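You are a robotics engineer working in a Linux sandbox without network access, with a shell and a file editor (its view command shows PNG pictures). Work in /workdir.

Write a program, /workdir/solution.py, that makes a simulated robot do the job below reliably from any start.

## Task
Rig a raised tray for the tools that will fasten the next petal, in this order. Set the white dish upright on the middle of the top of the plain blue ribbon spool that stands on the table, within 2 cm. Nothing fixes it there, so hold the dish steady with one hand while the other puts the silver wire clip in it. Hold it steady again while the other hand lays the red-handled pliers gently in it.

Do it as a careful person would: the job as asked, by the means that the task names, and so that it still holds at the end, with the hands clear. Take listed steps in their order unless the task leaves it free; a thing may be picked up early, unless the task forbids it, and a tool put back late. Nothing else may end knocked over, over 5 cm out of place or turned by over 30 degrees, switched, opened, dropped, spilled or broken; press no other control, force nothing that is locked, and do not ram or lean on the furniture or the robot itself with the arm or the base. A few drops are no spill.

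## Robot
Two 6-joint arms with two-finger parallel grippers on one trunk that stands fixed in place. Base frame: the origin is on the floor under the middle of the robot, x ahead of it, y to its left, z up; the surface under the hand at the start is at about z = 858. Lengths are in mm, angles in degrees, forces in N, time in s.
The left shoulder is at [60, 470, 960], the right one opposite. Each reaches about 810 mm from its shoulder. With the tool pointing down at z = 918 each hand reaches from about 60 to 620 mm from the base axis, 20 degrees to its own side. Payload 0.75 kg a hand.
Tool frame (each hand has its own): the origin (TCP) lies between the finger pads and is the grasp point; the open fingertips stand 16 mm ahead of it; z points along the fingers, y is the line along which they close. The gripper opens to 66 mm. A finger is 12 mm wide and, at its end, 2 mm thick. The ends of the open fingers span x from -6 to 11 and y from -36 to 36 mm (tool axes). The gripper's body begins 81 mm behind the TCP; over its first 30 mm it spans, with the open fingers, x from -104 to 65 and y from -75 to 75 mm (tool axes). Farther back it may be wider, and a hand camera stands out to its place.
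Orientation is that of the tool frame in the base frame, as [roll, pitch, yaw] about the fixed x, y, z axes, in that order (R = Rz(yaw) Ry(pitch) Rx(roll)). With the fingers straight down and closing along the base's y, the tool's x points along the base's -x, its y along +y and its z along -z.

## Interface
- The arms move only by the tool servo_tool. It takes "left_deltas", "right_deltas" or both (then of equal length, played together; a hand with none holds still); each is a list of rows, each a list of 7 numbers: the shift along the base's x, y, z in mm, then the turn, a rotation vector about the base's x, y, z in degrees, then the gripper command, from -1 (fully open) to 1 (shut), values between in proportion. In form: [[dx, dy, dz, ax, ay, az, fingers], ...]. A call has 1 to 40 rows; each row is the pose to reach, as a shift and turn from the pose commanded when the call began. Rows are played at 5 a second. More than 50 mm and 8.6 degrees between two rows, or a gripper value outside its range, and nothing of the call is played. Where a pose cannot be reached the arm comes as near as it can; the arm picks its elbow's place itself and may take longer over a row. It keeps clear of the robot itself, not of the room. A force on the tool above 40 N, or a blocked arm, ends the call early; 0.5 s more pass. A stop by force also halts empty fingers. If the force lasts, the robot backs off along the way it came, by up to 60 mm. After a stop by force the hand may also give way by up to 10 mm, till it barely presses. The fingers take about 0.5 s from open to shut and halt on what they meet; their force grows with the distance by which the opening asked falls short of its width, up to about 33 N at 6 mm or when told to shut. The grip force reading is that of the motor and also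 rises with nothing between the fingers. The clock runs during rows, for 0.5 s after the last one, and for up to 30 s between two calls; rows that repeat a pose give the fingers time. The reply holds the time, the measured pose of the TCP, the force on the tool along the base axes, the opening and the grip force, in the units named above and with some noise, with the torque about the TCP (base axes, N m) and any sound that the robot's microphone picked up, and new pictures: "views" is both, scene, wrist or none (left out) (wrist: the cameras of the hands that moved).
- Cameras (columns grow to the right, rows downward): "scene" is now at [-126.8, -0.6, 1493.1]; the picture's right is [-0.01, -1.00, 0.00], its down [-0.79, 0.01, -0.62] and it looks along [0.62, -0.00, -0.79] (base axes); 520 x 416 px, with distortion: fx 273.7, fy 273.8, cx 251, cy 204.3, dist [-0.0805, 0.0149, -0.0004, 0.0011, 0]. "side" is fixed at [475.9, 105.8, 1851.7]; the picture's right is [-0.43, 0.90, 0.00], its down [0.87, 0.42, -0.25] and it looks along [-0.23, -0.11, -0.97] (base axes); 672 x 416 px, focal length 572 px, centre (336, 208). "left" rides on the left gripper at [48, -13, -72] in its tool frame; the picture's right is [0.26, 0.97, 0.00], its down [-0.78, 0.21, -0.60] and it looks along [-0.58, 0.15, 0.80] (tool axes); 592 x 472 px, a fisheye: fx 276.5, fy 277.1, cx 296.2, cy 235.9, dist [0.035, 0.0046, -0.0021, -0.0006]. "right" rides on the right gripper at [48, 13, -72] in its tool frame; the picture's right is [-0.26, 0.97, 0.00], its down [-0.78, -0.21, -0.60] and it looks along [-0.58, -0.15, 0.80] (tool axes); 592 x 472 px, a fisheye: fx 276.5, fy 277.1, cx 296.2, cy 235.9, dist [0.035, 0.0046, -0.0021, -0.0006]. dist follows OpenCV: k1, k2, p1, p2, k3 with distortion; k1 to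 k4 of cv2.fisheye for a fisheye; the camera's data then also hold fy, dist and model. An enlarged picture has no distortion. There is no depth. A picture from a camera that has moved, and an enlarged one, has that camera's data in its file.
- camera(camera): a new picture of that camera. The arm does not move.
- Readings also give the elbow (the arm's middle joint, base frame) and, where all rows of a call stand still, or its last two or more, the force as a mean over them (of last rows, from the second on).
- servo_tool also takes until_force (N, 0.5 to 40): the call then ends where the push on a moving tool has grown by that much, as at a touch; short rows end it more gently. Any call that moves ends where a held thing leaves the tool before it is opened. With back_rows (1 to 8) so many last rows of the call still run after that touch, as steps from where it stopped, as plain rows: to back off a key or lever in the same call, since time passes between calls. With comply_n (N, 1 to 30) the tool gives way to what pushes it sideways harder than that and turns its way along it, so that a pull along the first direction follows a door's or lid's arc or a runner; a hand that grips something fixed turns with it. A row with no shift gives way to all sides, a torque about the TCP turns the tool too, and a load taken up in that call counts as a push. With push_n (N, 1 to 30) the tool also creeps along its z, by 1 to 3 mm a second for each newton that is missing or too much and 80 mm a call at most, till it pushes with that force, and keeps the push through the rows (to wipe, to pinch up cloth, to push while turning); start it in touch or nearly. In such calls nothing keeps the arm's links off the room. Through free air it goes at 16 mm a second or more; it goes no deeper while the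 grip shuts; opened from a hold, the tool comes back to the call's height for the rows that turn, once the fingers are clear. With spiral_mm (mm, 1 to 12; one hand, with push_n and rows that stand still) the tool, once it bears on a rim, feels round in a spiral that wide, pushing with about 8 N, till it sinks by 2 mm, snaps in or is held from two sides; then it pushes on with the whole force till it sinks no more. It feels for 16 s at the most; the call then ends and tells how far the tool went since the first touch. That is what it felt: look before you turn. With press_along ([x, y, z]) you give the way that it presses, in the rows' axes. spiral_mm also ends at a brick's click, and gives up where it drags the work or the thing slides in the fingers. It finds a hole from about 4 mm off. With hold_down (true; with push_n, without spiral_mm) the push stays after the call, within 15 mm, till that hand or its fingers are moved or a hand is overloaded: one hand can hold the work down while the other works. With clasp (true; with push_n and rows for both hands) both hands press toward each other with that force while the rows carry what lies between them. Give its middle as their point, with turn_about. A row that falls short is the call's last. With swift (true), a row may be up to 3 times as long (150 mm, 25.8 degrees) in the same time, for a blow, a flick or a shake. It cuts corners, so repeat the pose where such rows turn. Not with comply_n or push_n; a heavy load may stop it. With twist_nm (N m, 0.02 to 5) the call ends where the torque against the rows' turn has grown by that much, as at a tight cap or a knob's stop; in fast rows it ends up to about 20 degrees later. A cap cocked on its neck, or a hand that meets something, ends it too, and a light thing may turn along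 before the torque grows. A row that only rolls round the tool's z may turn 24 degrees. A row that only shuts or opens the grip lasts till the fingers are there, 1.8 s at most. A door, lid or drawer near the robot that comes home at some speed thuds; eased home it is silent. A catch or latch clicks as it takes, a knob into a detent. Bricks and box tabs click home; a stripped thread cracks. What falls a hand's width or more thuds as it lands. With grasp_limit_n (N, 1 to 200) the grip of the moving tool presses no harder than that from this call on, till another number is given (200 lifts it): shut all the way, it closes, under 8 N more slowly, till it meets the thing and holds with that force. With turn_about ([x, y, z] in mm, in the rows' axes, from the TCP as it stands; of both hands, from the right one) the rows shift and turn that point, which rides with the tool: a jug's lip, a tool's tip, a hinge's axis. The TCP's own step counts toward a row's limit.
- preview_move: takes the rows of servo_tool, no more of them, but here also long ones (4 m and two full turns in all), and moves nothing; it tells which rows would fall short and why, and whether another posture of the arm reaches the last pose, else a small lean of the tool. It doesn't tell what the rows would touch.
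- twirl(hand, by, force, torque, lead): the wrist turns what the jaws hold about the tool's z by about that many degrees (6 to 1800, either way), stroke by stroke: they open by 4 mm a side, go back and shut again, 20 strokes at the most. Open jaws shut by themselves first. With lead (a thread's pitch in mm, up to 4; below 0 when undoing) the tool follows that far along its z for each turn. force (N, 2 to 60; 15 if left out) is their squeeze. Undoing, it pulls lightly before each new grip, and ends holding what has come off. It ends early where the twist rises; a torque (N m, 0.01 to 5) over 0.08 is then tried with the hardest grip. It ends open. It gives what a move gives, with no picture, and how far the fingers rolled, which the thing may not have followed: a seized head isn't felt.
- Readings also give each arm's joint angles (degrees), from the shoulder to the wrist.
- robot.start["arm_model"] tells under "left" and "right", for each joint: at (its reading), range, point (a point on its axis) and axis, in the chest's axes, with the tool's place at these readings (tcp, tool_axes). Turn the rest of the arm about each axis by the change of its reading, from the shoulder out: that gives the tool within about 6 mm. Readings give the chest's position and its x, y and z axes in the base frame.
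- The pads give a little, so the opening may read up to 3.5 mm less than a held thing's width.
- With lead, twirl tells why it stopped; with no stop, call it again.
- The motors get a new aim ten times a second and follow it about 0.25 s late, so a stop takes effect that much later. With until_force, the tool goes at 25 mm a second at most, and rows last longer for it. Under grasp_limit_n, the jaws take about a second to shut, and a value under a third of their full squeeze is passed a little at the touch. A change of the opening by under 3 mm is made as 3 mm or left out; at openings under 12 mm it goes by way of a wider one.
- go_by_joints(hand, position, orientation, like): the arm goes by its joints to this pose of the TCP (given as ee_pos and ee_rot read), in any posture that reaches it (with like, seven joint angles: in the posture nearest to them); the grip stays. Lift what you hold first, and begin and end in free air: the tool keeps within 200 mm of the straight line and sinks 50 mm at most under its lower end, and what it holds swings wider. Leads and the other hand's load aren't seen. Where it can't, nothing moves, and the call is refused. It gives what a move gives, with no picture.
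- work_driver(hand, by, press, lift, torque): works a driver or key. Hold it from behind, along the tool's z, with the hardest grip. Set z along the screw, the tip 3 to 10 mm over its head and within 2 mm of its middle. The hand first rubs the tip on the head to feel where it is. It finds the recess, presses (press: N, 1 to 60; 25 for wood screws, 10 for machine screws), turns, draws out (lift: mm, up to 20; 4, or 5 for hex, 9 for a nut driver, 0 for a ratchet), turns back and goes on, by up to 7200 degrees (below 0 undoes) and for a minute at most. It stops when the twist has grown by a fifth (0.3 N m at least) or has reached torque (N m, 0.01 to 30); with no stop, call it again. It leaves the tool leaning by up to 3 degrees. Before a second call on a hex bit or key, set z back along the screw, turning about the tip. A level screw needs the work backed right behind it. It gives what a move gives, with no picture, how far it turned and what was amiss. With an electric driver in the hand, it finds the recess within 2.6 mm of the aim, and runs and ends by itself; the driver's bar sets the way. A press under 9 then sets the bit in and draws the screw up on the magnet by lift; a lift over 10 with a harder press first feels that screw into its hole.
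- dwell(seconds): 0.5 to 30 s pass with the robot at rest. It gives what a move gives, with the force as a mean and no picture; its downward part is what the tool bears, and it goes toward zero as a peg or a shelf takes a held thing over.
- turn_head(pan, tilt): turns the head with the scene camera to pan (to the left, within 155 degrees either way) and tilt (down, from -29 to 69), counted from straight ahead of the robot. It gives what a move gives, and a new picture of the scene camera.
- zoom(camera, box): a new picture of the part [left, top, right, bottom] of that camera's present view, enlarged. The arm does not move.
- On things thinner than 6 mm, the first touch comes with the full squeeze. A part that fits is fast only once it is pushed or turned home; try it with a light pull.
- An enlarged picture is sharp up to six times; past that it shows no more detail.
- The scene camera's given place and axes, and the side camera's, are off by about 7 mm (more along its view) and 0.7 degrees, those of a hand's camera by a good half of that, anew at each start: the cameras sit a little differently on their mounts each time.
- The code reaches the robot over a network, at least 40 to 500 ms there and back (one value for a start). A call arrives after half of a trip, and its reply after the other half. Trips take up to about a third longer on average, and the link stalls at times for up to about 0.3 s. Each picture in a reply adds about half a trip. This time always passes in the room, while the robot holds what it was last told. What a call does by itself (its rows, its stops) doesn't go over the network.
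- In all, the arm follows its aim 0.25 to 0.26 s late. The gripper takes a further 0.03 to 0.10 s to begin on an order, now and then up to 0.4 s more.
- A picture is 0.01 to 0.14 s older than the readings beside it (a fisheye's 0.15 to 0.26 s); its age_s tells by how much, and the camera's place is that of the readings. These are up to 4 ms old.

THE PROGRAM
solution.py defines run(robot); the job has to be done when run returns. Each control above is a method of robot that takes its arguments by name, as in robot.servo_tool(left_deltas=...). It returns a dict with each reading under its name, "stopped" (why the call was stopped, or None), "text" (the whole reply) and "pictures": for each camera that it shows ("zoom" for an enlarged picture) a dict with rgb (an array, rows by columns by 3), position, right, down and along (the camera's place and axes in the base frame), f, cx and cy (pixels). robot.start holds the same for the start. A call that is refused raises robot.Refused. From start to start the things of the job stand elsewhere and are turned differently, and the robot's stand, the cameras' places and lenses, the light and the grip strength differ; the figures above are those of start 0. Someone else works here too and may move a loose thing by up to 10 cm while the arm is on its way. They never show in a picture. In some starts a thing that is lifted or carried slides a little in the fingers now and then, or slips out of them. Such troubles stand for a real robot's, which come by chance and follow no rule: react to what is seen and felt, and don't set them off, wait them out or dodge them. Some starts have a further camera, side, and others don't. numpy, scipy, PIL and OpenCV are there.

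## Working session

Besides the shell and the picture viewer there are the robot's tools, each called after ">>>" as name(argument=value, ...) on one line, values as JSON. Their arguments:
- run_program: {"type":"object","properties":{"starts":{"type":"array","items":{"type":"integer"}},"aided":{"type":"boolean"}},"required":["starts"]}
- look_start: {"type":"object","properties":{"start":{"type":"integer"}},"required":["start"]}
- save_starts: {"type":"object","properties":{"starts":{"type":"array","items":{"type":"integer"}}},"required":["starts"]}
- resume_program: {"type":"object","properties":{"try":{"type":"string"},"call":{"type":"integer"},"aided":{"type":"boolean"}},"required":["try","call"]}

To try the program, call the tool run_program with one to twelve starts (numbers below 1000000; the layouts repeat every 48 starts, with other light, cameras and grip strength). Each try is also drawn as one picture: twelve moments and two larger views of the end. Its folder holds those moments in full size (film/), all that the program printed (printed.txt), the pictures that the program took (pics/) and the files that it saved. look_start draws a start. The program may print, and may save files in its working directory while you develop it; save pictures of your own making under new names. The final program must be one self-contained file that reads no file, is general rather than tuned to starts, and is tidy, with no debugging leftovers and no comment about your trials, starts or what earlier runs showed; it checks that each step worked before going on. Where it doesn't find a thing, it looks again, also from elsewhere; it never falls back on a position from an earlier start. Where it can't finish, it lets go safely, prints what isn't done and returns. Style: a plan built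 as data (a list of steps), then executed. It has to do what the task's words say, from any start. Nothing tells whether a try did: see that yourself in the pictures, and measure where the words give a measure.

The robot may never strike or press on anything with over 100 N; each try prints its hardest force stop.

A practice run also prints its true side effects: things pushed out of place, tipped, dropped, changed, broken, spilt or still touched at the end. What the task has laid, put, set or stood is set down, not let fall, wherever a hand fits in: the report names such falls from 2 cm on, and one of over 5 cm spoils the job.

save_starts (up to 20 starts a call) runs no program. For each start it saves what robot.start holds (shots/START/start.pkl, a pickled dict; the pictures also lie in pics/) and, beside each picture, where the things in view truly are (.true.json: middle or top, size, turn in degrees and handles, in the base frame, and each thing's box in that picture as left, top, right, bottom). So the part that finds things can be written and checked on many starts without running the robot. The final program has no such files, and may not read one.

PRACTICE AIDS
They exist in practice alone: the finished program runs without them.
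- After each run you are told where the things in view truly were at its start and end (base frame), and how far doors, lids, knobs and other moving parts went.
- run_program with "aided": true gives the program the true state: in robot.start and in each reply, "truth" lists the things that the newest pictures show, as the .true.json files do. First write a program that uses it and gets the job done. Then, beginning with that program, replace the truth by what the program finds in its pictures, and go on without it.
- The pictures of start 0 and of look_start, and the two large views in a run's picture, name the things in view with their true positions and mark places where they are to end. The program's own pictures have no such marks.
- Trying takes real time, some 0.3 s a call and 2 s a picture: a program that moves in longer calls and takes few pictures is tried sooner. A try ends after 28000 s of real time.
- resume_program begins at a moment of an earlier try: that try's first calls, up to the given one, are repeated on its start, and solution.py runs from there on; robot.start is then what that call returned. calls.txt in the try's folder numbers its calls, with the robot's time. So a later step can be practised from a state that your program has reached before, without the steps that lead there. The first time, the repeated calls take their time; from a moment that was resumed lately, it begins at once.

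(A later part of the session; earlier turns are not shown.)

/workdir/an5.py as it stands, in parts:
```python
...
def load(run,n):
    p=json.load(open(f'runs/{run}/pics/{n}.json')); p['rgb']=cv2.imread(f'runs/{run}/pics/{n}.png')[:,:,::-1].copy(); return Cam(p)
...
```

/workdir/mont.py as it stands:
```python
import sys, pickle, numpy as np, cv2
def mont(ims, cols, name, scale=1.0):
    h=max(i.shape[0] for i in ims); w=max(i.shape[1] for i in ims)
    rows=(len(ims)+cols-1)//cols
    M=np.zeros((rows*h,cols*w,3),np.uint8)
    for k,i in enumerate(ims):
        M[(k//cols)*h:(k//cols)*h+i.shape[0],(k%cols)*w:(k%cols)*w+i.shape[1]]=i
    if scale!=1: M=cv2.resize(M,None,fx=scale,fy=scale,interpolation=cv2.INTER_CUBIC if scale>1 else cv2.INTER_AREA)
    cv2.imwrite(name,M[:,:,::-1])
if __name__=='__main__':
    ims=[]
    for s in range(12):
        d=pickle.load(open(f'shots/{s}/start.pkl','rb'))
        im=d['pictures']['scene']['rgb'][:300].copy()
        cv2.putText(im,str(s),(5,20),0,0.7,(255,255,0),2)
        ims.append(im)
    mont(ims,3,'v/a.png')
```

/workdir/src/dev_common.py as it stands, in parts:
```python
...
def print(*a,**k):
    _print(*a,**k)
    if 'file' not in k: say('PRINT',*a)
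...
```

```bash
cd /workdir && cut -c1-190 runs/014_start22/dev.txt | grep -v outline | grep -v "  match" | grep -v TRUE | grep -v "    move" | head -170
```

```text
  0     0 > survey
  6    11     find_bare_spool = <[431.1  94.2 872. ] y0 t1.0> 
  6    11     find_dish = <[ 348.7 -217.1  862.8] y0 t1.0> 
  6    11   spool <[443.6  96.3 858. ] y0 t0.0> dish <[ 348.7 -217.1  858. ] y0 t0.0> off 327.4 head [ 12.5   2.1 -14. ]
  6    11 > gauge_hands
  8    18     look left <[ 435.3  160.6 1018.9] y136 t150.7> w 66.0
 10    20     look left <[ 377.2  104.4 1014.7] y135 t150.3> w 66.0
 10    20     finger_offset = [ 2.6 -2.9 -2.1] 
 10    20     find_bare_spool = <[423.6  98.  857.9] y-0 t0.8> 
 10    20     find_bare_spool = <[423.3  98.8 856.7] y-0 t0.9> 
 10    20     correct left seen-true [-20.4   2.5  -1.3] tilt 0.9 now [18.6 -3.7  0.9] [ 0.6 -0.6 -0.6]
 12    26     find_bare_spool = <[443.7  96.3 857.9] y0 t1.1> 
 14    33     look right <[ 449.4   32.3 1018.6] y-124 t151.1> w 66.0
 16    36     look right <[ 381.4   75.1 1010.5] y-124 t150.5> w 66.0
 16    36     finger_offset = [2.4 1.3 1.6] 
 16    36     find_bare_spool = <[418.4  93.1 858.8] y-0 t1.8> 
 16    36     find_bare_spool = <[420.9  94.8 856. ] y-0 t1.9> 
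 16    36     correct right seen-true [-22.7  -1.5  -2. ] tilt 1.9 now [17.   2.1  0.5] [ 0.3 -1.9 -2. ]
 18    44     find_bare_spool = <[443.8  96.3 857.8] y0 t1.0> 
 18    44 > take_dish
 18    44     plan_dish = Move(-2.4 right z=[0.04, 0.4, -0.91] f0 goal=<[443.6  96.3 926. ] y-12 t0.0> [264.0, 0.0, 0.0]) 
 18    44 > pinch_dish right (264.00, False, 0.00)
 21    50     look right <[ 342.7 -288.4  952. ] y174 t156.4> w 28.1
 21    50     follow_dish = <[ 353.1 -208.9  864.3] y-0 t3.1> 
 21    50     correct right seen-true [0.  0.  6.3] tilt 3.1 now [19.   6.5 -1.8] [-2.5 -0.7 -1.9]
 23    53     look right <[ 349.6 -274.4  921. ] y174 t155.7> w 28.1
 23    53     follow_dish = <[ 354.4 -209.   857.9] y0 t0.4> 
 23    53     correct right seen-true [ 0.   0.  -0.1] tilt 0.4 now [19.4  6.3 -1.9] [-2.4 -0.3 -1.9]
 26    62     shut right 3.9 moved [-0.8  0.8 -1.1] force [-0.5, -0.2, 6.5]
 28    64     look right <[ 347.6 -262.7  911.3] y174 t156.2> w 3.7
 28    64     follow_dish = <[ 351.9 -210.3  882.1] y0 t1.8> 
 28    64     inhand [264.0, 0.0, 0.0] centre [0.4 0.6 1.2] tilt [1.9 1.4]
 28    64 > set_dish
 33    77     look right <[429.3  47.4 979.3] y162 t157.2> w 3.7
 33    77     follow_dish = <[443.1  97.8 948.9] y-12 t0.4> 
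 33    77     inhand [264.0, 0.0, 0.0] centre [-0.1  0.5  0.9] tilt [2.  0.9]
 33    77     follow_spool_under = <[443.6 101.4 856.7] y-0 t0.3> 
 33    77     correct right seen-true [-0.   5.1 -1.3] tilt 0.0 now [19.4  1.2 -0.5] [-2.4 -0.3 -1.9]
 37    82     look right <[429.2  46.5 968.2] y162 t156.8> w 3.7
 37    82     follow_dish = <[443.5  96.  938.4] y-12 t0.4> 
 37    82     inhand [264.0, 0.0, 0.0] centre [0.7 0.8 1.2] tilt [1.8 0.6]
 37    82     follow_spool_under = <[444.3  96.  858.5] y0 t0.4> 
 37    82     correct right seen-true [ 0.7 -0.3  0.5] tilt 0.0 now [18.7  1.5 -1. ] [-2.4 -0.3 -1.9]
 40    90     feel right lim 22.0 drift [1.  0.4] 0.0/5 8.0/8 8.1/8
 40    90     -> True
 40    90 > release_dish
 42    96 > survey
 47   104     find_dish = <[441.2  92.5 924.8] y0 t1.2> 
 48   104     follow_spool_under = <[443.   96.3 858.9] y0 t1.1> 
 48   104   spool <[443.3  96.8 858. ] y0 t0.0> dish <[439.7  91.9 926. ] y0 t0.0> off 6.1 head [ 12.5   2.1 -14. ]
 48   104 > choose_way clip
 48   104     fit_pliers = (<[403.8 323.7 864.5] y109 t0.0>, 0.88) 
 48   104     find_clip = <[343.   12.  863.5] y96 t0.0> 
 48   104     direct = Move(-3.4 right z=[0.57, 0.0, -0.82] f0 goal=<[439.7  91.9 935.5] y60 t0.0> [24.0, 0.0, 35.0]) (4.9s)
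 48   104 > gauge_at_dish
 51   122     look right <[ 426.2   67.2 1031.9] y-120 t146.1> w 66.0
 51   122     follow_dish = <[441.1  85.6 923.3] y-0 t2.3> 
 51   122     correct right seen-true [ 1.4 -6.3 -2.7] tilt 2.3 now [15.3  3.8  0.7] [-0.2 -1.3 -2. ]
 51   122 > take_tool clip
 55   130     look right <[341.    5.6 945.4] y-84 t144.4> w 40.0
 55   130     sight <[341.   23.  863.5] y96 t0.0> shift [15.3  3.8  0.7] miss [ 11.2  -1.8 -68.9   0.1   0.6  -0.3]
 57   133     look right <[342.5  17.4 906.9] y-84 t145.1> w 40.0
 57   133     sight <[341.   23.  863.5] y96 t0.0> shift [15.3  3.8  0.7] miss [ -0.4   1.  -30.4   0.2  -0.1  -0. ]
 60   141     feel right lim 28.0 drift [0.4 0.1] 0.0/6 6.0/9 6.0/7
 60   141     -> True
 61   141     look right <[340.2  15.7 876.6] y-84 t144.6> w 39.6
 61   141     sight <[342.   20.  863.5] y90 t0.0> shift [15.3  3.8 -4.8] miss [-1.8 -1.8 -0.   0.1  0.4 -6.1]
 63   145     feel right lim 12.0 drift [0.3 0.1] 0.0/4 0.0/7
 63   145     -> True
 64   148     shut right 8.8 moved [ 1.8 -0.2 -0.3] force [0.9, -0.9, 6.1]
 66   150     look right <[342.6  15.4 900.7] y-84 t145.4> w 8.8
 66   150 > hold_dish
 66   150 > pinch_dish left (24.00, False, 35.00)
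 69   161     look left <[ 489.4  146.2 1012.2] y-53 t141.3> w 28.1
 69   161     follow_dish = <[440.4  90.7 924.9] y0 t0.5> 
 69   161     correct left seen-true [ 0.7 -1.1 -1.1] tilt 0.5 now [17.8 -1.8  1.6] [ 0.1 -0.8 -0.6]
 71   164     look left <[484.3 140.5 982.4] y-52 t140.3> w 28.1
 71   164     follow_dish = <[438.6  90.5 926.1] y-0 t1.5> 
 71   164     correct left seen-true [-1.1 -1.4  0.1] tilt 1.5 now [19.   1.   0.1] [-1.4 -0.7 -0.6]
 74   178     shut left 5.2 moved [ 0.3 -1.9 -1. ] force [-4.2, 4.2, 2.8]
 74   178 > lay_tool clip
 79   188     look right <[437.7  89.3 999. ] y-120 t145.0> w 8.8
 79   188     follow_dish = <[440.5  89.  926.2] y0 t0.6> 
 79   188     correct right seen-true [ 0.8 -2.9  0.2] tilt 0.0 now [14.5  6.8  0.5] [-0.2 -1.3 -2. ]
 83   198     feel right lim 24.0 drift [0.6 0.9] 0.0/1 8.7/6 8.7/8
 83   198     -> True
 86   213 > release_dish
 88   220 > survey
 93   229     find_dish = <[441.3  85.5 925.3] y0 t1.1> 
 94   229     follow_spool_under = <[444.3  96.  857.6] y0 t0.9> 
 94   229   spool <[443.5  96.3 858. ] y0 t0.0> dish <[440.5  85.1 926. ] y0 t0.0> off 11.6 head [ 12.5   2.1 -14. ]
 95   229     shows_pliers_in = False 
 95   229     shows_clip_in = True 
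 95   229 > choose_way pliers
 95   229     fit_pliers = (<[403.9 323.7 864.5] y109 t0.0>, 0.88) 
 95   229     direct = Move(-1.6 left z=[0.4, 0.25, -0.88] f1 goal=<[436.5  86.  948.5] y168 t20.1> [216.0, 0.0, 18.0]) (2.5s)
 95   229 > gauge_at_dish
 98   243     look left <[ 473.3  114.3 1024.2] y-168 t155.9> w 65.6
 98   243     follow_dish = <[441.9  85.8 925.1] y0 t3.2> 
 98   243     correct left seen-true [ 1.5  0.7 -0.9] tilt 3.2 now [17.9 -5.2  2.3] [ 1.8 -0.4 -0.6]
 98   243 > take_tool pliers
102   252     look left <[437.2 292.5 937.7] y141 t152.3> w 33.5
102   252     fit_pliers = (<[403.1 325.7 865.9] y108 t0.0>, 0.96) 
102   252     sight <[403.1 325.7 864.5] y108 t0.0> shift [17.9 -5.2  0.9] miss [  0.3  -0.3 -63.9   0.1  -0.3  -0.4]
104   255     look left <[437.3 292.9 905. ] y141 t152.0> w 33.5
104   255     fit_pliers = (<[402.9 325.5 865.2] y108 t0.0>, 0.95) 
104   255     sight <[402.9 325.5 864.5] y108 t0.0> shift [17.9 -5.2  0.2] miss [ -0.4   0.6 -31.9   0.1   0.1  -0.9]
107   263     feel left lim 28.0 drift [ 0.4 -0.2] 0.0/3 6.6/6 7.1/6
107   263     -> True
108   263     look left <[435.7 292.4 872.4] y140 t152.1> w 33.5
108   263     fit_pliers = (<[403.2 324.8 863. ] y108 t0.0>, 0.95) 
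108   263     sight <[403.2 324.8 864.5] y108 t0.0> shift [17.9 -5.2 -0.6] miss [-1.2 -1.1 -1.5  0.2  0.   0.2]
109   267     shut left 15.7 moved [ 3.   3.9 -0.3] force [2.3, 1.8, 6.1]
111   270     look left <[438.9 293.9 902.1] y140 t152.1> w 15.7
111   270     fit_pliers = (<[403.7 322.6 893.2] y109 t6.6>, 0.95) 
111   270 > hold_dish
111   270 > pinch_dish right (216.00, False, 18.00)
114   279     look right <[ 400.1   31.4 1020. ] y132 t154.0> w 27.7
114   279     follow_dish = <[438.1  92.3 929.6] y-0 t1.2> 
114   279     correct right seen-true [-2.3  7.2  3.6] tilt 1.2 now [16.7  1.5 -1.9] [-1.4 -1.3 -1.9]
116   282     look right <[396.4  36.1 980. ] y133 t151.9> w 27.7
116   282     follow_dish = <[441.7  85.  925.9] y0 t0.4> 
116   282     correct right seen-true [ 1.2 -0.2 -0.1] tilt 0.4 now [15.9  1.7 -1.5] [-1.4 -1.  -1.9]
120   292     shut right 3.3 moved [0.7 1.6 1.5] force [-4.3, -8.8, 0.8]
120   292 > lay_tool pliers
125   304     look left <[ 478.7  103.5 1001.2] y-172 t150.0> w 15.6
125   304     fit_pliers = (<[435.7  86.2 986.4] y169 t22.2>, 0.95) 
125   304     follow_dish = <[438.5  82.8 926.2] y-0 t0.8> 
125   304     correct left seen-true [-1.9 -2.3  0.2] tilt 0.0 now [19.9 -2.8  2.1] [ 1.8 -0.4 -0.6]
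129   315     feel left lim 24.0 drift [-1.2 -2.3] 0.0/10 1.7/11 2.4/0
129   315     -> True
132   329 > release_dish
134   335 > survey
139   343     find_dish = <[437.8  83.7 926.7] y0 t1.0> 
140   343     follow_spool_under = <[443.8  96.  858.3] y0 t1.0> 
140   343   spool <[443.7  96.5 858. ] y0 t0.0> dish <[438.5  83.5 926. ] y0 t0.0> off 14.0 head [ 12.5   2.1 -14. ]
140   343 > gauge_hands
140   343 > take_dish
140   343     plan_dish = Move(-2.9 left z=[0.41, -0.0, -0.91] f1 goal=<[443.7  96.5 926. ] y0 t0.0> [180.0, 0.0, 0.0]) 
140   343 > pinch_dish left (180.00, False, 0.00)
143   353     look left <[ 370.2   81.3 1022.2] y90 t157.0> w 28.2
143   353     follow_dish = None 
143   353 PRINT Trouble: the dish is not where it was.
143   353 > let_go_safely
143   353 > survey
148   362     find_dish = <[437.7  83.6 926.8] y0 t1.0> 
149   362     follow_spool_under = <[443.7  96.  858.4] y0 t1.0> 
149   362   spool <[443.6  96.5 858. ] y0 t0.0> dish <[438.5  83.4 926. ] y0 t0.0> off 14.0 head [ 12.5   2.1 -14. ]
149   362 > gauge_hands
149   362 > take_dish
149   362     plan_dish = Move(-2.9 left z=[0.41, -0.0, -0.91] f1 goal=<[443.6  96.5 926. ] y0 t0.0> [180.0, 0.0, 0.0]) 
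149   362 > pinch_dish left (180.00, False, 0.00)
151   370     look left <[ 370.7   80.8 1023.8] y90 t157.3> w 28.2
151   370     follow_dish = None 
151   370 PRINT Trouble: the dish is not where it was.
151   370 > let_go_safely
151   370 > survey
156   378     find_dish = <[437.8  83.7 926.8] y0 t0.9> 
157   378     follow_spool_under = <[444.1  96.1 857.8] y0 t1.0> 
157   378   spool <[443.5  96.5 858. ] y0 t0.0> dish <[438.5  83.5 926. ] y0 t0.0> off 13.9 head [ 12.5   2.1 -14. ]
157   378 > gauge_hands
157   378 > take_dish
157   378     plan_dish = Move(-2.9 left z=[0.41, -0.0, -0.91] f1 goal=<[443.5  96.5 926. ] y0 t0.0> [180.0, 0.0, 0.0]) 
157   378 > pinch_dish left (180.00, False, 0.00)
159   386     look left <[ 371.4   80.1 1023.6] y90 t156.9> w 28.2
159   386     follow_dish = None 
159   386 PRINT Trouble: the dish is not where it was.
159   386 > let_go_safely
159   386 > survey
164   394     find_dish = <[437.9  83.7 926.7] y0 t1.0> 
```

View /workdir/runs/014_start22/film.png

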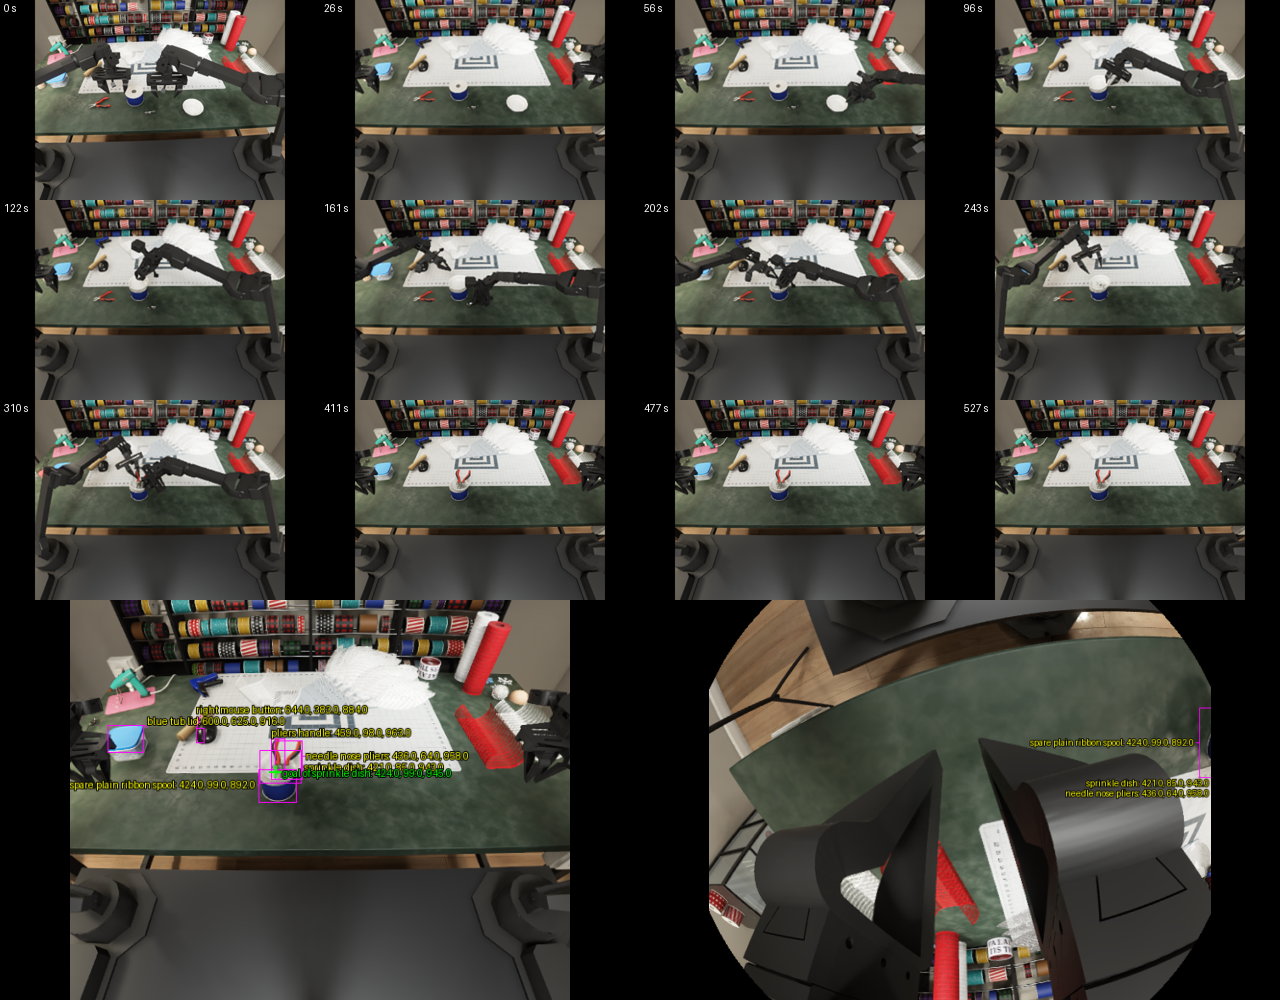

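```bash
cd /workdir && cut -c1-170 runs/014_start22/dev.txt | grep -E "TRUE (dish|spool|pliers)|^ *[0-9]+ +[0-9]+ >|shut|feel" | head -90
```

```text
  0     0 > survey
  1     4       TRUE dish (333.0, -215.0, 875.0) -179.0 0
  1     4       TRUE spool (424.0, 99.0, 892.0) -175.0 0
  1     4       TRUE pliers (379.0, 301.0, 864.0) 97.0 0
  6    11 > gauge_hands
 18    44 > take_dish
 18    44 > pinch_dish right (264.00, False, 0.00)
 26    62       TRUE dish (332.0, -216.0, 876.0) -177.0 3
 26    62     shut right 3.9 moved [-0.8  0.8 -1.1] force [-0.5, -0.2, 6.5]
 27    64       TRUE dish (330.0, -217.0, 899.0) -177.0 2
 28    64 > set_dish
 29    69       TRUE dish (378.0, -62.0, 898.0) 177.0 1
 30    72       TRUE dish (378.0, -59.0, 969.0) 177.0 1
 31    76       TRUE dish (425.0, 95.0, 972.0) 170.0 1
 32    77       TRUE dish (423.0, 95.0, 967.0) 170.0 1
 34    80       TRUE dish (422.0, 97.0, 950.0) 170.0 1
 35    81       TRUE dish (423.0, 99.0, 958.0) 170.0 1
 36    82       TRUE dish (424.0, 99.0, 955.0) 170.0 1
 38    85       TRUE dish (425.0, 99.0, 951.0) 170.0 2
 39    87       TRUE dish (426.0, 99.0, 944.0) 170.0 3
 40    90       TRUE dish (426.0, 100.0, 944.0) 170.0 3
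 40    90     feel right lim 22.0 drift [1.  0.4] 0.0/5 8.0/8 8.1/8
 40    90 > release_dish
 41    92       TRUE dish (427.0, 100.0, 943.0) 170.0 0
 42    96       TRUE dish (422.0, 94.0, 943.0) 172.0 0
 42    96 > survey
 48   104 > choose_way clip
 48   104 > gauge_at_dish
 51   122 > take_tool clip
 60   141     feel right lim 28.0 drift [0.4 0.1] 0.0/6 6.0/9 6.0/7
 63   145     feel right lim 12.0 drift [0.3 0.1] 0.0/4 0.0/7
 64   148     shut right 8.8 moved [ 1.8 -0.2 -0.3] force [0.9, -0.9, 6.1]
 66   150 > hold_dish
 66   150 > pinch_dish left (24.00, False, 35.00)
 74   178       TRUE dish (422.0, 90.0, 943.0) 174.0 0
 74   178     shut left 5.2 moved [ 0.3 -1.9 -1. ] force [-4.2, 4.2, 2.8]
 74   178 > lay_tool clip
 75   180       TRUE dish (422.0, 89.0, 943.0) 175.0 0
 76   183       TRUE dish (422.0, 89.0, 943.0) 175.0 1
 77   187       TRUE dish (423.0, 88.0, 944.0) 176.0 2
 80   191       TRUE dish (423.0, 88.0, 944.0) 177.0 3
 82   196       TRUE dish (423.0, 88.0, 943.0) 176.0 0
 83   198     feel right lim 24.0 drift [0.6 0.9] 0.0/1 8.7/6 8.7/8
 85   206       TRUE dish (423.0, 87.0, 943.0) 177.0 0
 86   213 > release_dish
 88   220 > survey
 95   229 > choose_way pliers
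 95   229 > gauge_at_dish
 98   243 > take_tool pliers
107   263     feel left lim 28.0 drift [ 0.4 -0.2] 0.0/3 6.6/6 7.1/6
109   267       TRUE pliers (380.0, 302.0, 864.0) 98.0 0
109   267     shut left 15.7 moved [ 3.   3.9 -0.3] force [2.3, 1.8, 6.1]
110   270       TRUE pliers (380.0, 300.0, 893.0) 99.0 0
111   270 > hold_dish
111   270 > pinch_dish right (216.00, False, 18.00)
112   272       TRUE pliers (381.0, 299.0, 894.0) 98.0 0
113   279       TRUE pliers (382.0, 299.0, 896.0) 98.0 0
114   279       TRUE pliers (382.0, 299.0, 896.0) 98.0 1
115   282       TRUE pliers (382.0, 299.0, 897.0) 98.0 1
119   288       TRUE pliers (382.0, 298.0, 898.0) 98.0 1
120   292       TRUE dish (421.0, 85.0, 943.0) 176.0 0
120   292     shut right 3.3 moved [0.7 1.6 1.5] force [-4.3, -8.8, 0.8]
120   292 > lay_tool pliers
121   294       TRUE pliers (388.0, 253.0, 901.0) 109.0 6
122   297       TRUE dish (421.0, 85.0, 943.0) 175.0 0
122   297       TRUE pliers (392.0, 251.0, 996.0) 109.0 6
123   303       TRUE dish (421.0, 86.0, 943.0) 175.0 0
123   303       TRUE pliers (437.0, 72.0, 1010.0) 157.0 19
124   304       TRUE pliers (438.0, 73.0, 996.0) 157.0 20
126   307       TRUE pliers (437.0, 71.0, 994.0) 156.0 18
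127   310       TRUE dish (422.0, 86.0, 943.0) 175.0 0
127   310       TRUE pliers (438.0, 68.0, 967.0) 158.0 20
128   313       TRUE pliers (438.0, 66.0, 962.0) 158.0 23
129   315       TRUE pliers (438.0, 65.0, 961.0) 158.0 24
129   315     feel left lim 24.0 drift [-1.2 -2.3] 0.0/10 1.7/11 2.4/0
130   319       TRUE pliers (437.0, 64.0, 958.0) 156.0 20
132   329       TRUE pliers (436.0, 64.0, 958.0) 156.0 20
132   329 > release_dish
134   335       TRUE dish (421.0, 85.0, 943.0) 176.0 0
134   335 > survey
140   343 > gauge_hands
140   343 > take_dish
140   343 > pinch_dish left (180.00, False, 0.00)
143   353 > let_go_safely
143   353 > survey
149   362 > gauge_hands
149   362 > take_dish
149   362 > pinch_dish left (180.00, False, 0.00)
151   370 > let_go_safely
151   370 > survey
```

```bash
cd /workdir && cut -c1-170 runs/014_start0/dev.txt | grep -E "TRUE (dish|spool|pliers)|^ *[0-9]+ +[0-9]+ >|shut|feel|PRINT|follow_|correct|fit_pl" | head -170
```

```text
  0     0 > survey
  1     3       TRUE dish (377.0, -199.0, 875.0) -129.0 0
  1     3       TRUE spool (367.0, 39.0, 892.0) -179.0 0
  1     3       TRUE pliers (367.0, 313.0, 864.0) 98.0 0
  6    11 > gauge_hands
 10    22     correct left seen-true [-22.2 -12.6   4.2] tilt 2.7 now [21.1  6.6 -3.4] [ 2.6 -0.6 -1.1]
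 16    40     correct right seen-true [-12.8   1.8  -0.2] tilt 3.0 now [20.4 -4.6  1.9] [ 1.2  2.8 -0.5]
 18    48 > take_dish
 18    48 > pinch_dish right (276.00, False, 0.00)
 21    56     follow_dish = <[ 392.8 -208.4  850.7] y-0 t3.3> 
 21    56     correct right seen-true [ 0.   0.  -7.3] tilt 3.3 now [16.7 -8.9  6.9] [ 3.7  0.7 -0.5]
 23    59     follow_dish = <[ 391.7 -208.1  858.4] y0 t0.2> 
 23    59     correct right seen-true [0.  0.  0.4] tilt 0.2 now [16.9 -9.1  6.3] [ 3.8  0.9 -0.5]
 28    72       TRUE dish (374.0, -200.0, 875.0) -126.0 1
 28    72     shut right 3.1 moved [-0.3  1.  -1.3] force [2.5, 1.3, 6.3]
 29    74       TRUE dish (374.0, -201.0, 900.0) -125.0 1
 30    74     follow_dish = <[ 389.1 -209.3  883.8] y-0 t1.8> 
 30    74 > set_dish
 31    79       TRUE dish (371.0, -79.0, 899.0) -124.0 1
 32    82       TRUE dish (371.0, -77.0, 968.0) -123.0 1
 33    86       TRUE dish (370.0, 43.0, 970.0) -123.0 2
 34    87       TRUE dish (367.0, 45.0, 964.0) -123.0 2
 35    87     follow_dish = <[384.7  41.8 946.7] y0 t0.4> 
 35    87     follow_spool_under = None 
 36    90       TRUE dish (366.0, 45.0, 968.0) -123.0 3
 37    96       TRUE dish (371.0, -198.0, 974.0) -124.0 2
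 38    99       TRUE dish (370.0, -202.0, 900.0) -125.0 1
 39    99       TRUE dish (370.0, -202.0, 899.0) -125.0 1
 40   103       TRUE dish (369.0, -79.0, 898.0) -125.0 1
 41   106       TRUE dish (370.0, -79.0, 969.0) -124.0 1
 42   110       TRUE dish (370.0, 44.0, 969.0) -123.0 2
 43   111       TRUE dish (368.0, 46.0, 963.0) -123.0 2
 44   111     follow_dish = <[385.7  42.7 946.5] y0 t0.1> 
 44   111     follow_spool_under = None 
 45   114       TRUE dish (367.0, 45.0, 972.0) -123.0 2
 46   120       TRUE dish (371.0, -199.0, 975.0) -125.0 2
 47   123       TRUE dish (370.0, -202.0, 900.0) -125.0 1
 48   123       TRUE dish (370.0, -202.0, 899.0) -125.0 1
 49   128       TRUE dish (370.0, -80.0, 897.0) -124.0 1
 50   130       TRUE dish (369.0, -77.0, 969.0) -124.0 1
 51   134       TRUE dish (367.0, 45.0, 971.0) -123.0 2
 52   136       TRUE dish (369.0, 46.0, 965.0) -123.0 2
 53   136       TRUE dish (369.0, 45.0, 965.0) -123.0 2
 53   136     follow_dish = <[386.  42. 949.] y-0 t0.1> 
 53   136     follow_spool_under = None 
 54   138       TRUE dish (368.0, 45.0, 969.0) -123.0 2
 55   144       TRUE dish (373.0, -199.0, 973.0) -124.0 3
 56   147       TRUE dish (370.0, -200.0, 901.0) -125.0 1
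 57   147       TRUE dish (369.0, -200.0, 900.0) -125.0 1
 57   147 PRINT Trouble: the spool is not under the dish.
 57   147 > let_go_safely
 58   151       TRUE dish (374.0, -217.0, 913.0) -124.0 1
 58   151 > put_down right <[ 398.8 -258.5  887.3] y-174 t155.6>
 59   153       TRUE dish (374.0, -200.0, 904.0) -125.0 2
 60   155       TRUE dish (373.0, -200.0, 886.0) -125.0 2
 61   158       TRUE dish (373.0, -199.0, 881.0) -125.0 1
 62   160       TRUE dish (373.0, -199.0, 876.0) -125.0 2
 63   162     feel right lim 30.0 drift [0.6 0.9] 0.0/5 5.3/6 10.1/6 10.9/7
 64   166       TRUE dish (374.0, -198.0, 875.0) -124.0 0
 65   169 > survey
 70   176 > gauge_hands
 70   176 > take_dish
 70   176 > pinch_dish right (276.00, False, 0.00)
 73   186     follow_dish = <[ 389.8 -207.   858. ] y0 t0.1> 
 73   186     correct right seen-true [ 0.  0. -0.] tilt 0.1 now [16.9 -8.8  6.5] [ 3.6  0.9 -0.5]
 75   189     follow_dish = <[ 388.3 -207.1  858. ] y-0 t0.1> 
 75   189     correct right seen-true [ 0.  0. -0.] tilt 0.1 now [16.9 -8.9  6.5] [ 3.7  0.9 -0.5]
 78   199       TRUE dish (373.0, -199.0, 875.0) -124.0 1
 78   199     shut right 3.0 moved [-0.5  0.6 -0.8] force [3.3, 0.3, 6.7]
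 79   202       TRUE dish (373.0, -199.0, 899.0) -123.0 3
 80   202     follow_dish = <[ 388.5 -208.3  882.9] y-0 t3.1> 
 80   202 > set_dish
 81   207       TRUE dish (370.0, -77.0, 896.0) -122.0 3
 82   209       TRUE dish (373.0, -77.0, 969.0) -122.0 3
 83   213       TRUE dish (369.0, 44.0, 968.0) -122.0 2
 84   215       TRUE dish (368.0, 46.0, 966.0) -121.0 2
 85   215       TRUE dish (368.0, 46.0, 965.0) -121.0 2
 85   215     follow_dish = <[384.5  42.4 949.2] y0 t0.1> 
 85   215     follow_spool_under = <[385.6  37.3 858.4] y-0 t1.4> 
 85   215     correct right seen-true [-0.1 -3.9  0.4] tilt 0.0 now [17.  -5.   6.1] [ 3.7  0.9 -0.5]
 86   218       TRUE dish (371.0, 42.0, 952.0) -122.0 2
 87   220       TRUE dish (370.0, 42.0, 956.0) -122.0 2
 88   220     follow_dish = <[386.   40.9 939.5] y-0 t0.3> 
 88   220     follow_spool_under = <[385.4  40.8 857.4] y-0 t1.4> 
 88   220     correct right seen-true [-0.3 -0.4 -0.6] tilt 0.0 now [17.4 -4.6  6.7] [ 3.7  0.9 -0.5]
 89   223       TRUE dish (369.0, 39.0, 945.0) -122.0 1
 90   225       TRUE dish (369.0, 41.0, 944.0) -122.0 2
 91   228       TRUE dish (370.0, 42.0, 944.0) -122.0 2
 91   228     feel right lim 22.0 drift [0.8 1.9] 0.0/0 3.3/9 3.5/10
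 91   228 > release_dish
 92   231       TRUE dish (369.0, 42.0, 943.0) -122.0 0
 93   235       TRUE dish (369.0, 41.0, 943.0) -122.0 0
 93   235 > survey
 99   243     follow_spool_under = <[386.2  41.1 856.7] y0 t0.7> 
 99   243 > choose_way clip
 99   243     fit_pliers = (<[389.6 341.4 864.5] y110 t0.0>, 0.88) 
 99   243 > gauge_at_dish
101   266     follow_dish = <[390.5  45.9 921.5] y-0 t1.5> 
101   266     correct left seen-true [ 5.2  2.5 -4.5] tilt 1.5 now [17.7  5.9  0.1] [ 1.5  0.5 -1.1]
101   266 > take_tool clip
111   290     feel left lim 28.0 drift [0.3 0.1] 0.0/6 5.3/6 9.4/10 9.5/9
114   296     feel left lim 12.0 drift [0. 0.] 0.0/8 0.0/5
115   304     shut left 9.4 moved [ 0.2 -0.4  0. ] force [-2.4, 4.1, 4.2]
117   307 > hold_dish
117   307 > pinch_dish right (204.00, False, 0.00)
120   316     follow_dish = <[389.3  49.8 936.9] y-0 t4.6> 
120   316     correct right seen-true [ 4.   6.4 10.9] tilt 4.6 now [16.3 -4.7  0.3] [-0.5  2.9 -0.6]
122   320     follow_dish = <[383.1  44.8 926.3] y-0 t0.2> 
122   320     correct right seen-true [-2.1  1.4  0.3] tilt 0.2 now [18.2 -6.1 -0.3] [-0.5  2.7 -0.6]
125   330       TRUE dish (370.0, 45.0, 944.0) -118.0 2
125   330     shut right 2.2 moved [ 0.5 -0.1 -3.2] force [-4.6, -9.2, -0.1]
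125   330 > lay_tool clip
128   340       TRUE dish (373.0, 44.0, 944.0) -119.0 2
129   342       TRUE dish (372.0, 44.0, 944.0) -119.0 2
130   342     follow_dish = <[388.4  46.3 927.8] y0 t2.4> 
130   342     correct left seen-true [3.2 2.9 1.8] tilt 0.0 now [14.6  3.1 -1.7] [ 1.5  0.5 -1.1]
131   345       TRUE dish (372.0, 44.0, 944.0) -118.0 2
133   350       TRUE dish (372.0, 44.0, 943.0) -119.0 1
135   356     feel left lim 24.0 drift [ 0.2 -0.3] 0.0/4 6.7/7 7.1/9 7.3/10
136   358       TRUE dish (373.0, 43.0, 943.0) -119.0 1
137   362       TRUE dish (372.0, 44.0, 944.0) -118.0 2
138   369       TRUE dish (372.0, 45.0, 944.0) -118.0 2
138   369 > release_dish
139   372       TRUE dish (373.0, 45.0, 943.0) -118.0 0
140   376 > survey
146   385     follow_spool_under = <[386.   41.3 857.1] y0 t0.7> 
147   385 > choose_way pliers
147   385     fit_pliers = (<[389.6 341.4 864.5] y110 t0.0>, 0.88) 
147   385 > gauge_at_dish
150   402     follow_dish = <[386.   44.6 924.4] y0 t0.3> 
150   402     correct left seen-true [-2.8 -2.8 -1.6] tilt 0.3 now [17.8  5.7 -0.1] [ 1.6  0.7 -1.1]
150   402 > take_tool pliers
155   420     fit_pliers = (<[387.3 342.2 870.7] y108 t0.0>, 0.96) 
157   424     fit_pliers = (<[387.2 341.6 862.6] y108 t0.0>, 0.96) 
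162   438     feel left lim 28.0 drift [ 0.6 -0.6] 0.0/6 5.4/7 11.0/6 16.3/10 16.3/10
163   438     fit_pliers = (<[387.4 341.5 868.3] y108 t0.0>, 0.95) 
164   443       TRUE pliers (367.0, 313.0, 864.0) 97.0 0
164   443     shut left 12.0 moved [-1.2  0.3  0.1] force [1.5, -5.5, 14.1]
165   446       TRUE pliers (369.0, 311.0, 896.0) 97.0 0
166   446     fit_pliers = (<[388.9 339.  898. ] y109 t2.1>, 0.95) 
166   446 > hold_dish
166   446 > pinch_dish right (216.00, False, 0.00)
167   448       TRUE pliers (369.0, 310.0, 896.0) 98.0 1
168   455       TRUE pliers (370.0, 310.0, 898.0) 98.0 1
169   455     follow_dish = <[389.7  45.1 925. ] y-0 t0.6> 
169   455     correct right seen-true [ 0.8 -2.3 -1. ] tilt 0.6 now [16.7 -4.4  0.1] [-0.1  2.2 -0.6]
170   459       TRUE pliers (370.0, 310.0, 899.0) 98.0 1
171   459     follow_dish = <[387.7  48.2 925.5] y0 t0.3> 
171   459     correct right seen-true [-1.2  0.8 -0.5] tilt 0.3 now [18.2 -5.4  0.7] [ 0.   2.5 -0.6]
174   466       TRUE pliers (370.0, 310.0, 900.0) 98.0 1
175   475       TRUE dish (375.0, 47.0, 943.0) -118.0 0
175   475     shut right 4.3 moved [ 1.6  1.5 -0.3] force [-4.1, -7.7, 0.8]
175   475 > lay_tool pliers
176   484       TRUE pliers (358.0, 189.0, 894.0) -168.0 13
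177   489       TRUE pliers (359.0, 156.0, 898.0) -145.0 13
178   492       TRUE dish (376.0, 47.0, 943.0) -118.0 0
178   492       TRUE pliers (365.0, 152.0, 996.0) -144.0 13
179   499       TRUE pliers (379.0, 70.0, 1002.0) -85.0 22
180   501       TRUE pliers (379.0, 70.0, 989.0) -84.0 21
181   501       TRUE pliers (378.0, 70.0, 989.0) -84.0 21
181   501     fit_pliers = (<[389.8  45.8 991. ] y-71 t17.9>, 0.93) 
181   501     follow_dish = None 
182   505       TRUE pliers (378.0, 68.0, 982.0) -85.0 23
183   508       TRUE pliers (378.0, 69.0, 960.0) -85.0 24
184   511       TRUE pliers (378.0, 69.0, 959.0) -86.0 24
184   511     feel left lim 24.0 drift [-0.5 -0.5] 0.0/4 0.1/2
185   516       TRUE pliers (378.0, 68.0, 959.0) -84.0 18
187   525       TRUE pliers (378.0, 68.0, 959.0) -83.0 18
187   525 > release_dish
189   532 > survey
```

```bash
cd /workdir && cat dev.py show.py t10.py; python3 - <<'E'
import pickle,numpy as np
np.set_printoptions(linewidth=200,suppress=True,precision=2)
for s in (0,22):
    C=pickle.load(open(f'runs/014_start{s}/log.pkl','rb'))['calls']
    for n,k,r,T in C:
        if (s==0 and 164<=n<=176) or (s==22 and 64<=n<=88):
            print(s,n,'%.0f'%r['time_s'],[x[0] for x in k if 'deltas' in x],len(list(k.values())[0]),'L',np.array(r['left_ee_pos']),np.array(r['left_joint angles'])[[0,1,3,5]],'R',np.array(r['right_ee_pos']),np.array(r['right_joint angles'])[[0,1,3,5]])
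E
```

```text
import pickle,json,glob,time,sys,os
TRACE=[]
for f in sorted(glob.glob('/workdir/src/[1-9]*.py')): exec(compile(open(f).read(),f,'exec'))
np.set_printoptions(linewidth=200,suppress=True,precision=1)
from mont import mont
def lastrun(): return sorted(glob.glob('/workdir/runs/*'))[-1]
def u8(x,g=1.0): return (255*(np.clip(x,0,255)/255.)**g).astype(np.uint8)

def looks(folder):
    """(call, arm, view, hand pose, opening) of each hand look of a run"""
    log=pickle.load(open(folder+'/log.pkl','rb'))
    if isinstance(log,dict): log=log['looks']
    files=[f for f in sorted(glob.glob(folder+'/pics/*.png')) if ('_left' in f or '_right' in f) and '/000_' not in f]
    out=[]
    for (n,arm,vp,free,hp,w),f in zip(log,files):
        assert arm in f,(arm,f)
        d=json.load(open(f[:-4]+'.json')); d['rgb']=cv2.imread(f)[:,:,::-1].copy()
        d=fixpic(d)
        v=View(d); v.pose=Pose(*vp); v.free=(np.unpackbits(free)[:v.free.size].reshape(v.free.shape)*255).astype(np.uint8)
        out.append((n,arm,v,Pose(*hp),w))
    return out
def fixpic(d): return d

def zooms(folder):
    log=pickle.load(open(folder+'/log.pkl','rb'))['zooms']
    files=sorted(glob.glob(folder+'/pics/*_zoom.png')); out=[]
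    for (n,vp,free,T),f in zip(log,files):
        d=json.load(open(f[:-4]+'.json')); d['rgb']=cv2.imread(f)[:,:,::-1].copy()
        v=View(d); v.pose=Pose(*vp); v.free=(np.unpackbits(free)[:v.free.size].reshape(v.free.shape)*255).astype(np.uint8)
        out.append((n,v,T))
    return out
from dev import *
folder=sys.argv[1]; want=[int(a) for a in sys.argv[2:]]
ims=[]
for n,arm,v,hp,w in looks(folder):
    if n in want:
        im=u8(v.rgb,0.8).copy()
        cs,_=cv2.findContours(v.free,cv2.RETR_LIST,cv2.CHAIN_APPROX_NONE)
        cv2.drawContours(im,cs,-1,(0,255,0),1)
        cv2.putText(im,f'{n} {arm} w{w}',(5,20),0,0.6,(255,255,0),2); ims.append(im)
mont(ims,3 if len(ims)>4 else 2,'v/a.png',1.0 if len(ims)>4 else 1.3)
from t8 import *
for f in sys.argv[1:]:
    for n,v,hp,ex,kind in cases(f):
        if kind!='follow_dish' or not 30<n<100 or ex.p[2]<928: continue
        d=follow_dish(v,ex,10.,4.)
        sp=on_table(ex.p)
        r=seek_outline(v.without([dish_hull(d)]),sp,spool_outline,9.,1.)
        print(n,[(p.p.round(1),round(p.tilt,1),round(s,2),shows_ribbon(v.without([dish_hull(d)]),p)) for p,s in r])
    for n,v,T in zooms(f):
        if n in (104,46,89,133,426):
            d=find_dish([v],upright(np.array(T['dish'][0])+[18,0,-17]),80.)
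            print('zoom',n,d.p,fit_outline(v,d,dish_outline)[1],[(p.p.round(1),round(p.tilt,1),round(s,2)) for p,s in seek_outline(v.without([dish_hull(d)]),on_table(d.p),spool_outline,14.,1.)],'true off',np.array(T['spool'][0])-T['dish'][0])
0 164 443 ['l'] 11 L [361.3 290.6 872.6] [ 40.9  14.1 111.9  64.1] R [ 251.4 -424.  1094.5] [ 11.8 -31.7 112.6  97. ]
0 165 446 ['l'] 9 L [363.2 288.7 904.2] [ 40.8  11.  109.2  69.1] R [ 251.4 -424.  1094.6] [ 11.8 -31.7 112.6  97. ]
0 167 448 ['r'] 4 L [363.4 288.3 905.1] [ 40.8  10.9 109.1  69.2] R [ 251.4 -424.3 1094.5] [ 11.8 -31.7 112.6  97. ]
0 168 455 ['r'] 30 L [363.9 287.6 906.8] [ 40.8  10.7 108.9  69.2] R [ 318.6   10.9 1019.7] [66.9 23.8 68.1 68.2]
0 170 459 ['r'] 9 L [364.2 287.8 907.4] [ 40.8  10.6 108.9  69.3] R [320.    9.6 986.3] [66.4 23.5 75.2 60.2]
0 172 462 ['r'] 6 L [364.2 287.8 907.9] [ 40.8  10.6 108.9  69.3] R [321.3  12.7 978.7] [66.7 24.4 75.3 59.2]
0 173 463 ['r'] 3 L [364.3 287.6 908.2] [ 40.8  10.5 108.9  69.3] R [321.1  14.9 977.4] [66.7 24.6 75.2 58.7]
0 174 466 ['r'] 10 L [364.3 287.6 908.5] [ 40.8  10.5 108.9  69.3] R [330.3  20.7 956.3] [66.  27.3 75.1 56.1]
0 175 475 ['r'] 10 L [364.4 287.4 909.4] [ 40.8  10.4 108.8  69.4] R [331.9  22.2 956. ] [65.9 27.6 74.6 56.1]
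0 176 484 ['l'] 40 L [371.4 182.  907.1] [42.5 24.4 86.1 79.7] R [332.4  22.3 955.5] [65.9 27.7 74.5 56.2]
22 64 148 ['r'] 9 L [ 251.7  434.8 1091.8] [ 10.2 -31.8 113.1  97. ] R [328.   11.3 881. ] [52.  30.1 89.1 41.7]
22 65 150 ['r'] 9 L [ 251.7  434.8 1091.8] [ 10.2 -31.8 113.1  97. ] R [327.3  11.6 905.5] [52.1 28.4 86.5 46. ]
22 67 152 ['l'] 4 L [ 251.6  434.9 1091.9] [ 10.2 -31.8 113.1  97. ] R [327.6  12.1 906.8] [52.1 28.4 86.4 46.1]
22 68 161 ['l'] 39 L [ 470.8  149.9 1011.3] [24.8 21.5 78.4 68.8] R [328.   12.9 910.7] [52.1 28.1 86.1 46.1]
22 70 164 ['l'] 8 L [466.5 142.3 980.8] [25.8 22.6 82.9 63.7] R [328.3  13.2 911.7] [52.1 28.  86.1 46.1]
22 72 167 ['l'] 8 L [466.9 133.6 974.1] [27.3 23.5 82.2 62.2] R [328.3  13.4 912.4] [52.1 27.9 86.1 46.1]
22 73 170 ['l'] 11 L [466.1 117.3 956.1] [29.1 25.9 81.7 59.7] R [328.4  13.5 913.2] [52.1 27.8 86.1 46.2]
22 74 178 ['l'] 10 L [466.4 115.4 955.1] [29.2 26.2 81.5 59.6] R [328.4  13.5 915.1] [52.2 27.7 86.1 46.2]
22 75 180 ['r'] 6 L [466.5 115.3 955. ] [29.2 26.2 81.5 59.6] R [346.4  26.1 910. ] [53.  30.7 81.  45.1]
22 76 183 ['r'] 11 L [466.6 115.2 954.9] [29.2 26.3 81.5 59.5] R [ 347.9   30.6 1001.2] [52.9 27.2 69.1 59.1]
22 77 187 ['r'] 17 L [466.7 115.2 954.7] [29.2 26.3 81.5 59.5] R [ 421.1   85.2 1012. ] [55.9 44.4 37.3 63.9]
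22 78 188 ['r'] 4 L [466.8 115.3 954.6] [29.2 26.3 81.5 59.5] R [422.4  85.5 998.3] [55.4 44.4 39.9 61.6]
22 80 191 ['r'] 7 L [466.9 115.1 954.5] [29.2 26.3 81.5 59.5] R [423.6  79.7 975.7] [55.  43.1 46.2 57.1]
22 81 193 ['r'] 9 L [466.9 115.1 954.4] [29.2 26.3 81.5 59.5] R [424.1  79.9 961.5] [55.1 42.8 49.7 53.4]
22 82 196 ['r'] 8 L [466.8 114.7 954.5] [29.2 26.3 81.5 59.4] R [424.4  80.4 952.8] [55.1 42.  53.4 49. ]
22 83 198 ['r'] 8 L [466.9 114.7 954.5] [29.2 26.3 81.6 59.4] R [424.7  80.8 952.8] [55.1 41.8 54.  48.1]
22 84 202 ['r'] 9 L [466.8 114.6 954.5] [29.2 26.3 81.6 59.3] R [424.8  80.8 952.7] [55.1 41.8 54.  48.1]
22 85 206 ['r'] 16 L [466.6 114.8 954.6] [29.3 26.3 81.6 59.3] R [ 423.4   80.9 1001.6] [55.2 42.1 43.8 58.9]
22 86 213 ['r'] 35 L [466.6 114.8 954.5] [29.3 26.3 81.6 59.2] R [ 255.1 -437.  1085. ] [  9.5 -30.  113.3  97.2]
22 87 216 ['l'] 9 L [466.6 114.9 954.3] [29.3 26.3 81.7 59.3] R [ 254.7 -437.2 1084.8] [  9.5 -30.1 113.3  97.2]
22 88 220 ['l'] 15 L [466.5 146.  981.5] [25.9 22.5 82.1 64.7] R [ 254.5 -437.3 1084.9] [  9.5 -30.2 113.4  97.2]
```

```bash
cd /workdir && python3 show.py runs/014_start0 35 44 53 85
```

```text
(no output)
```

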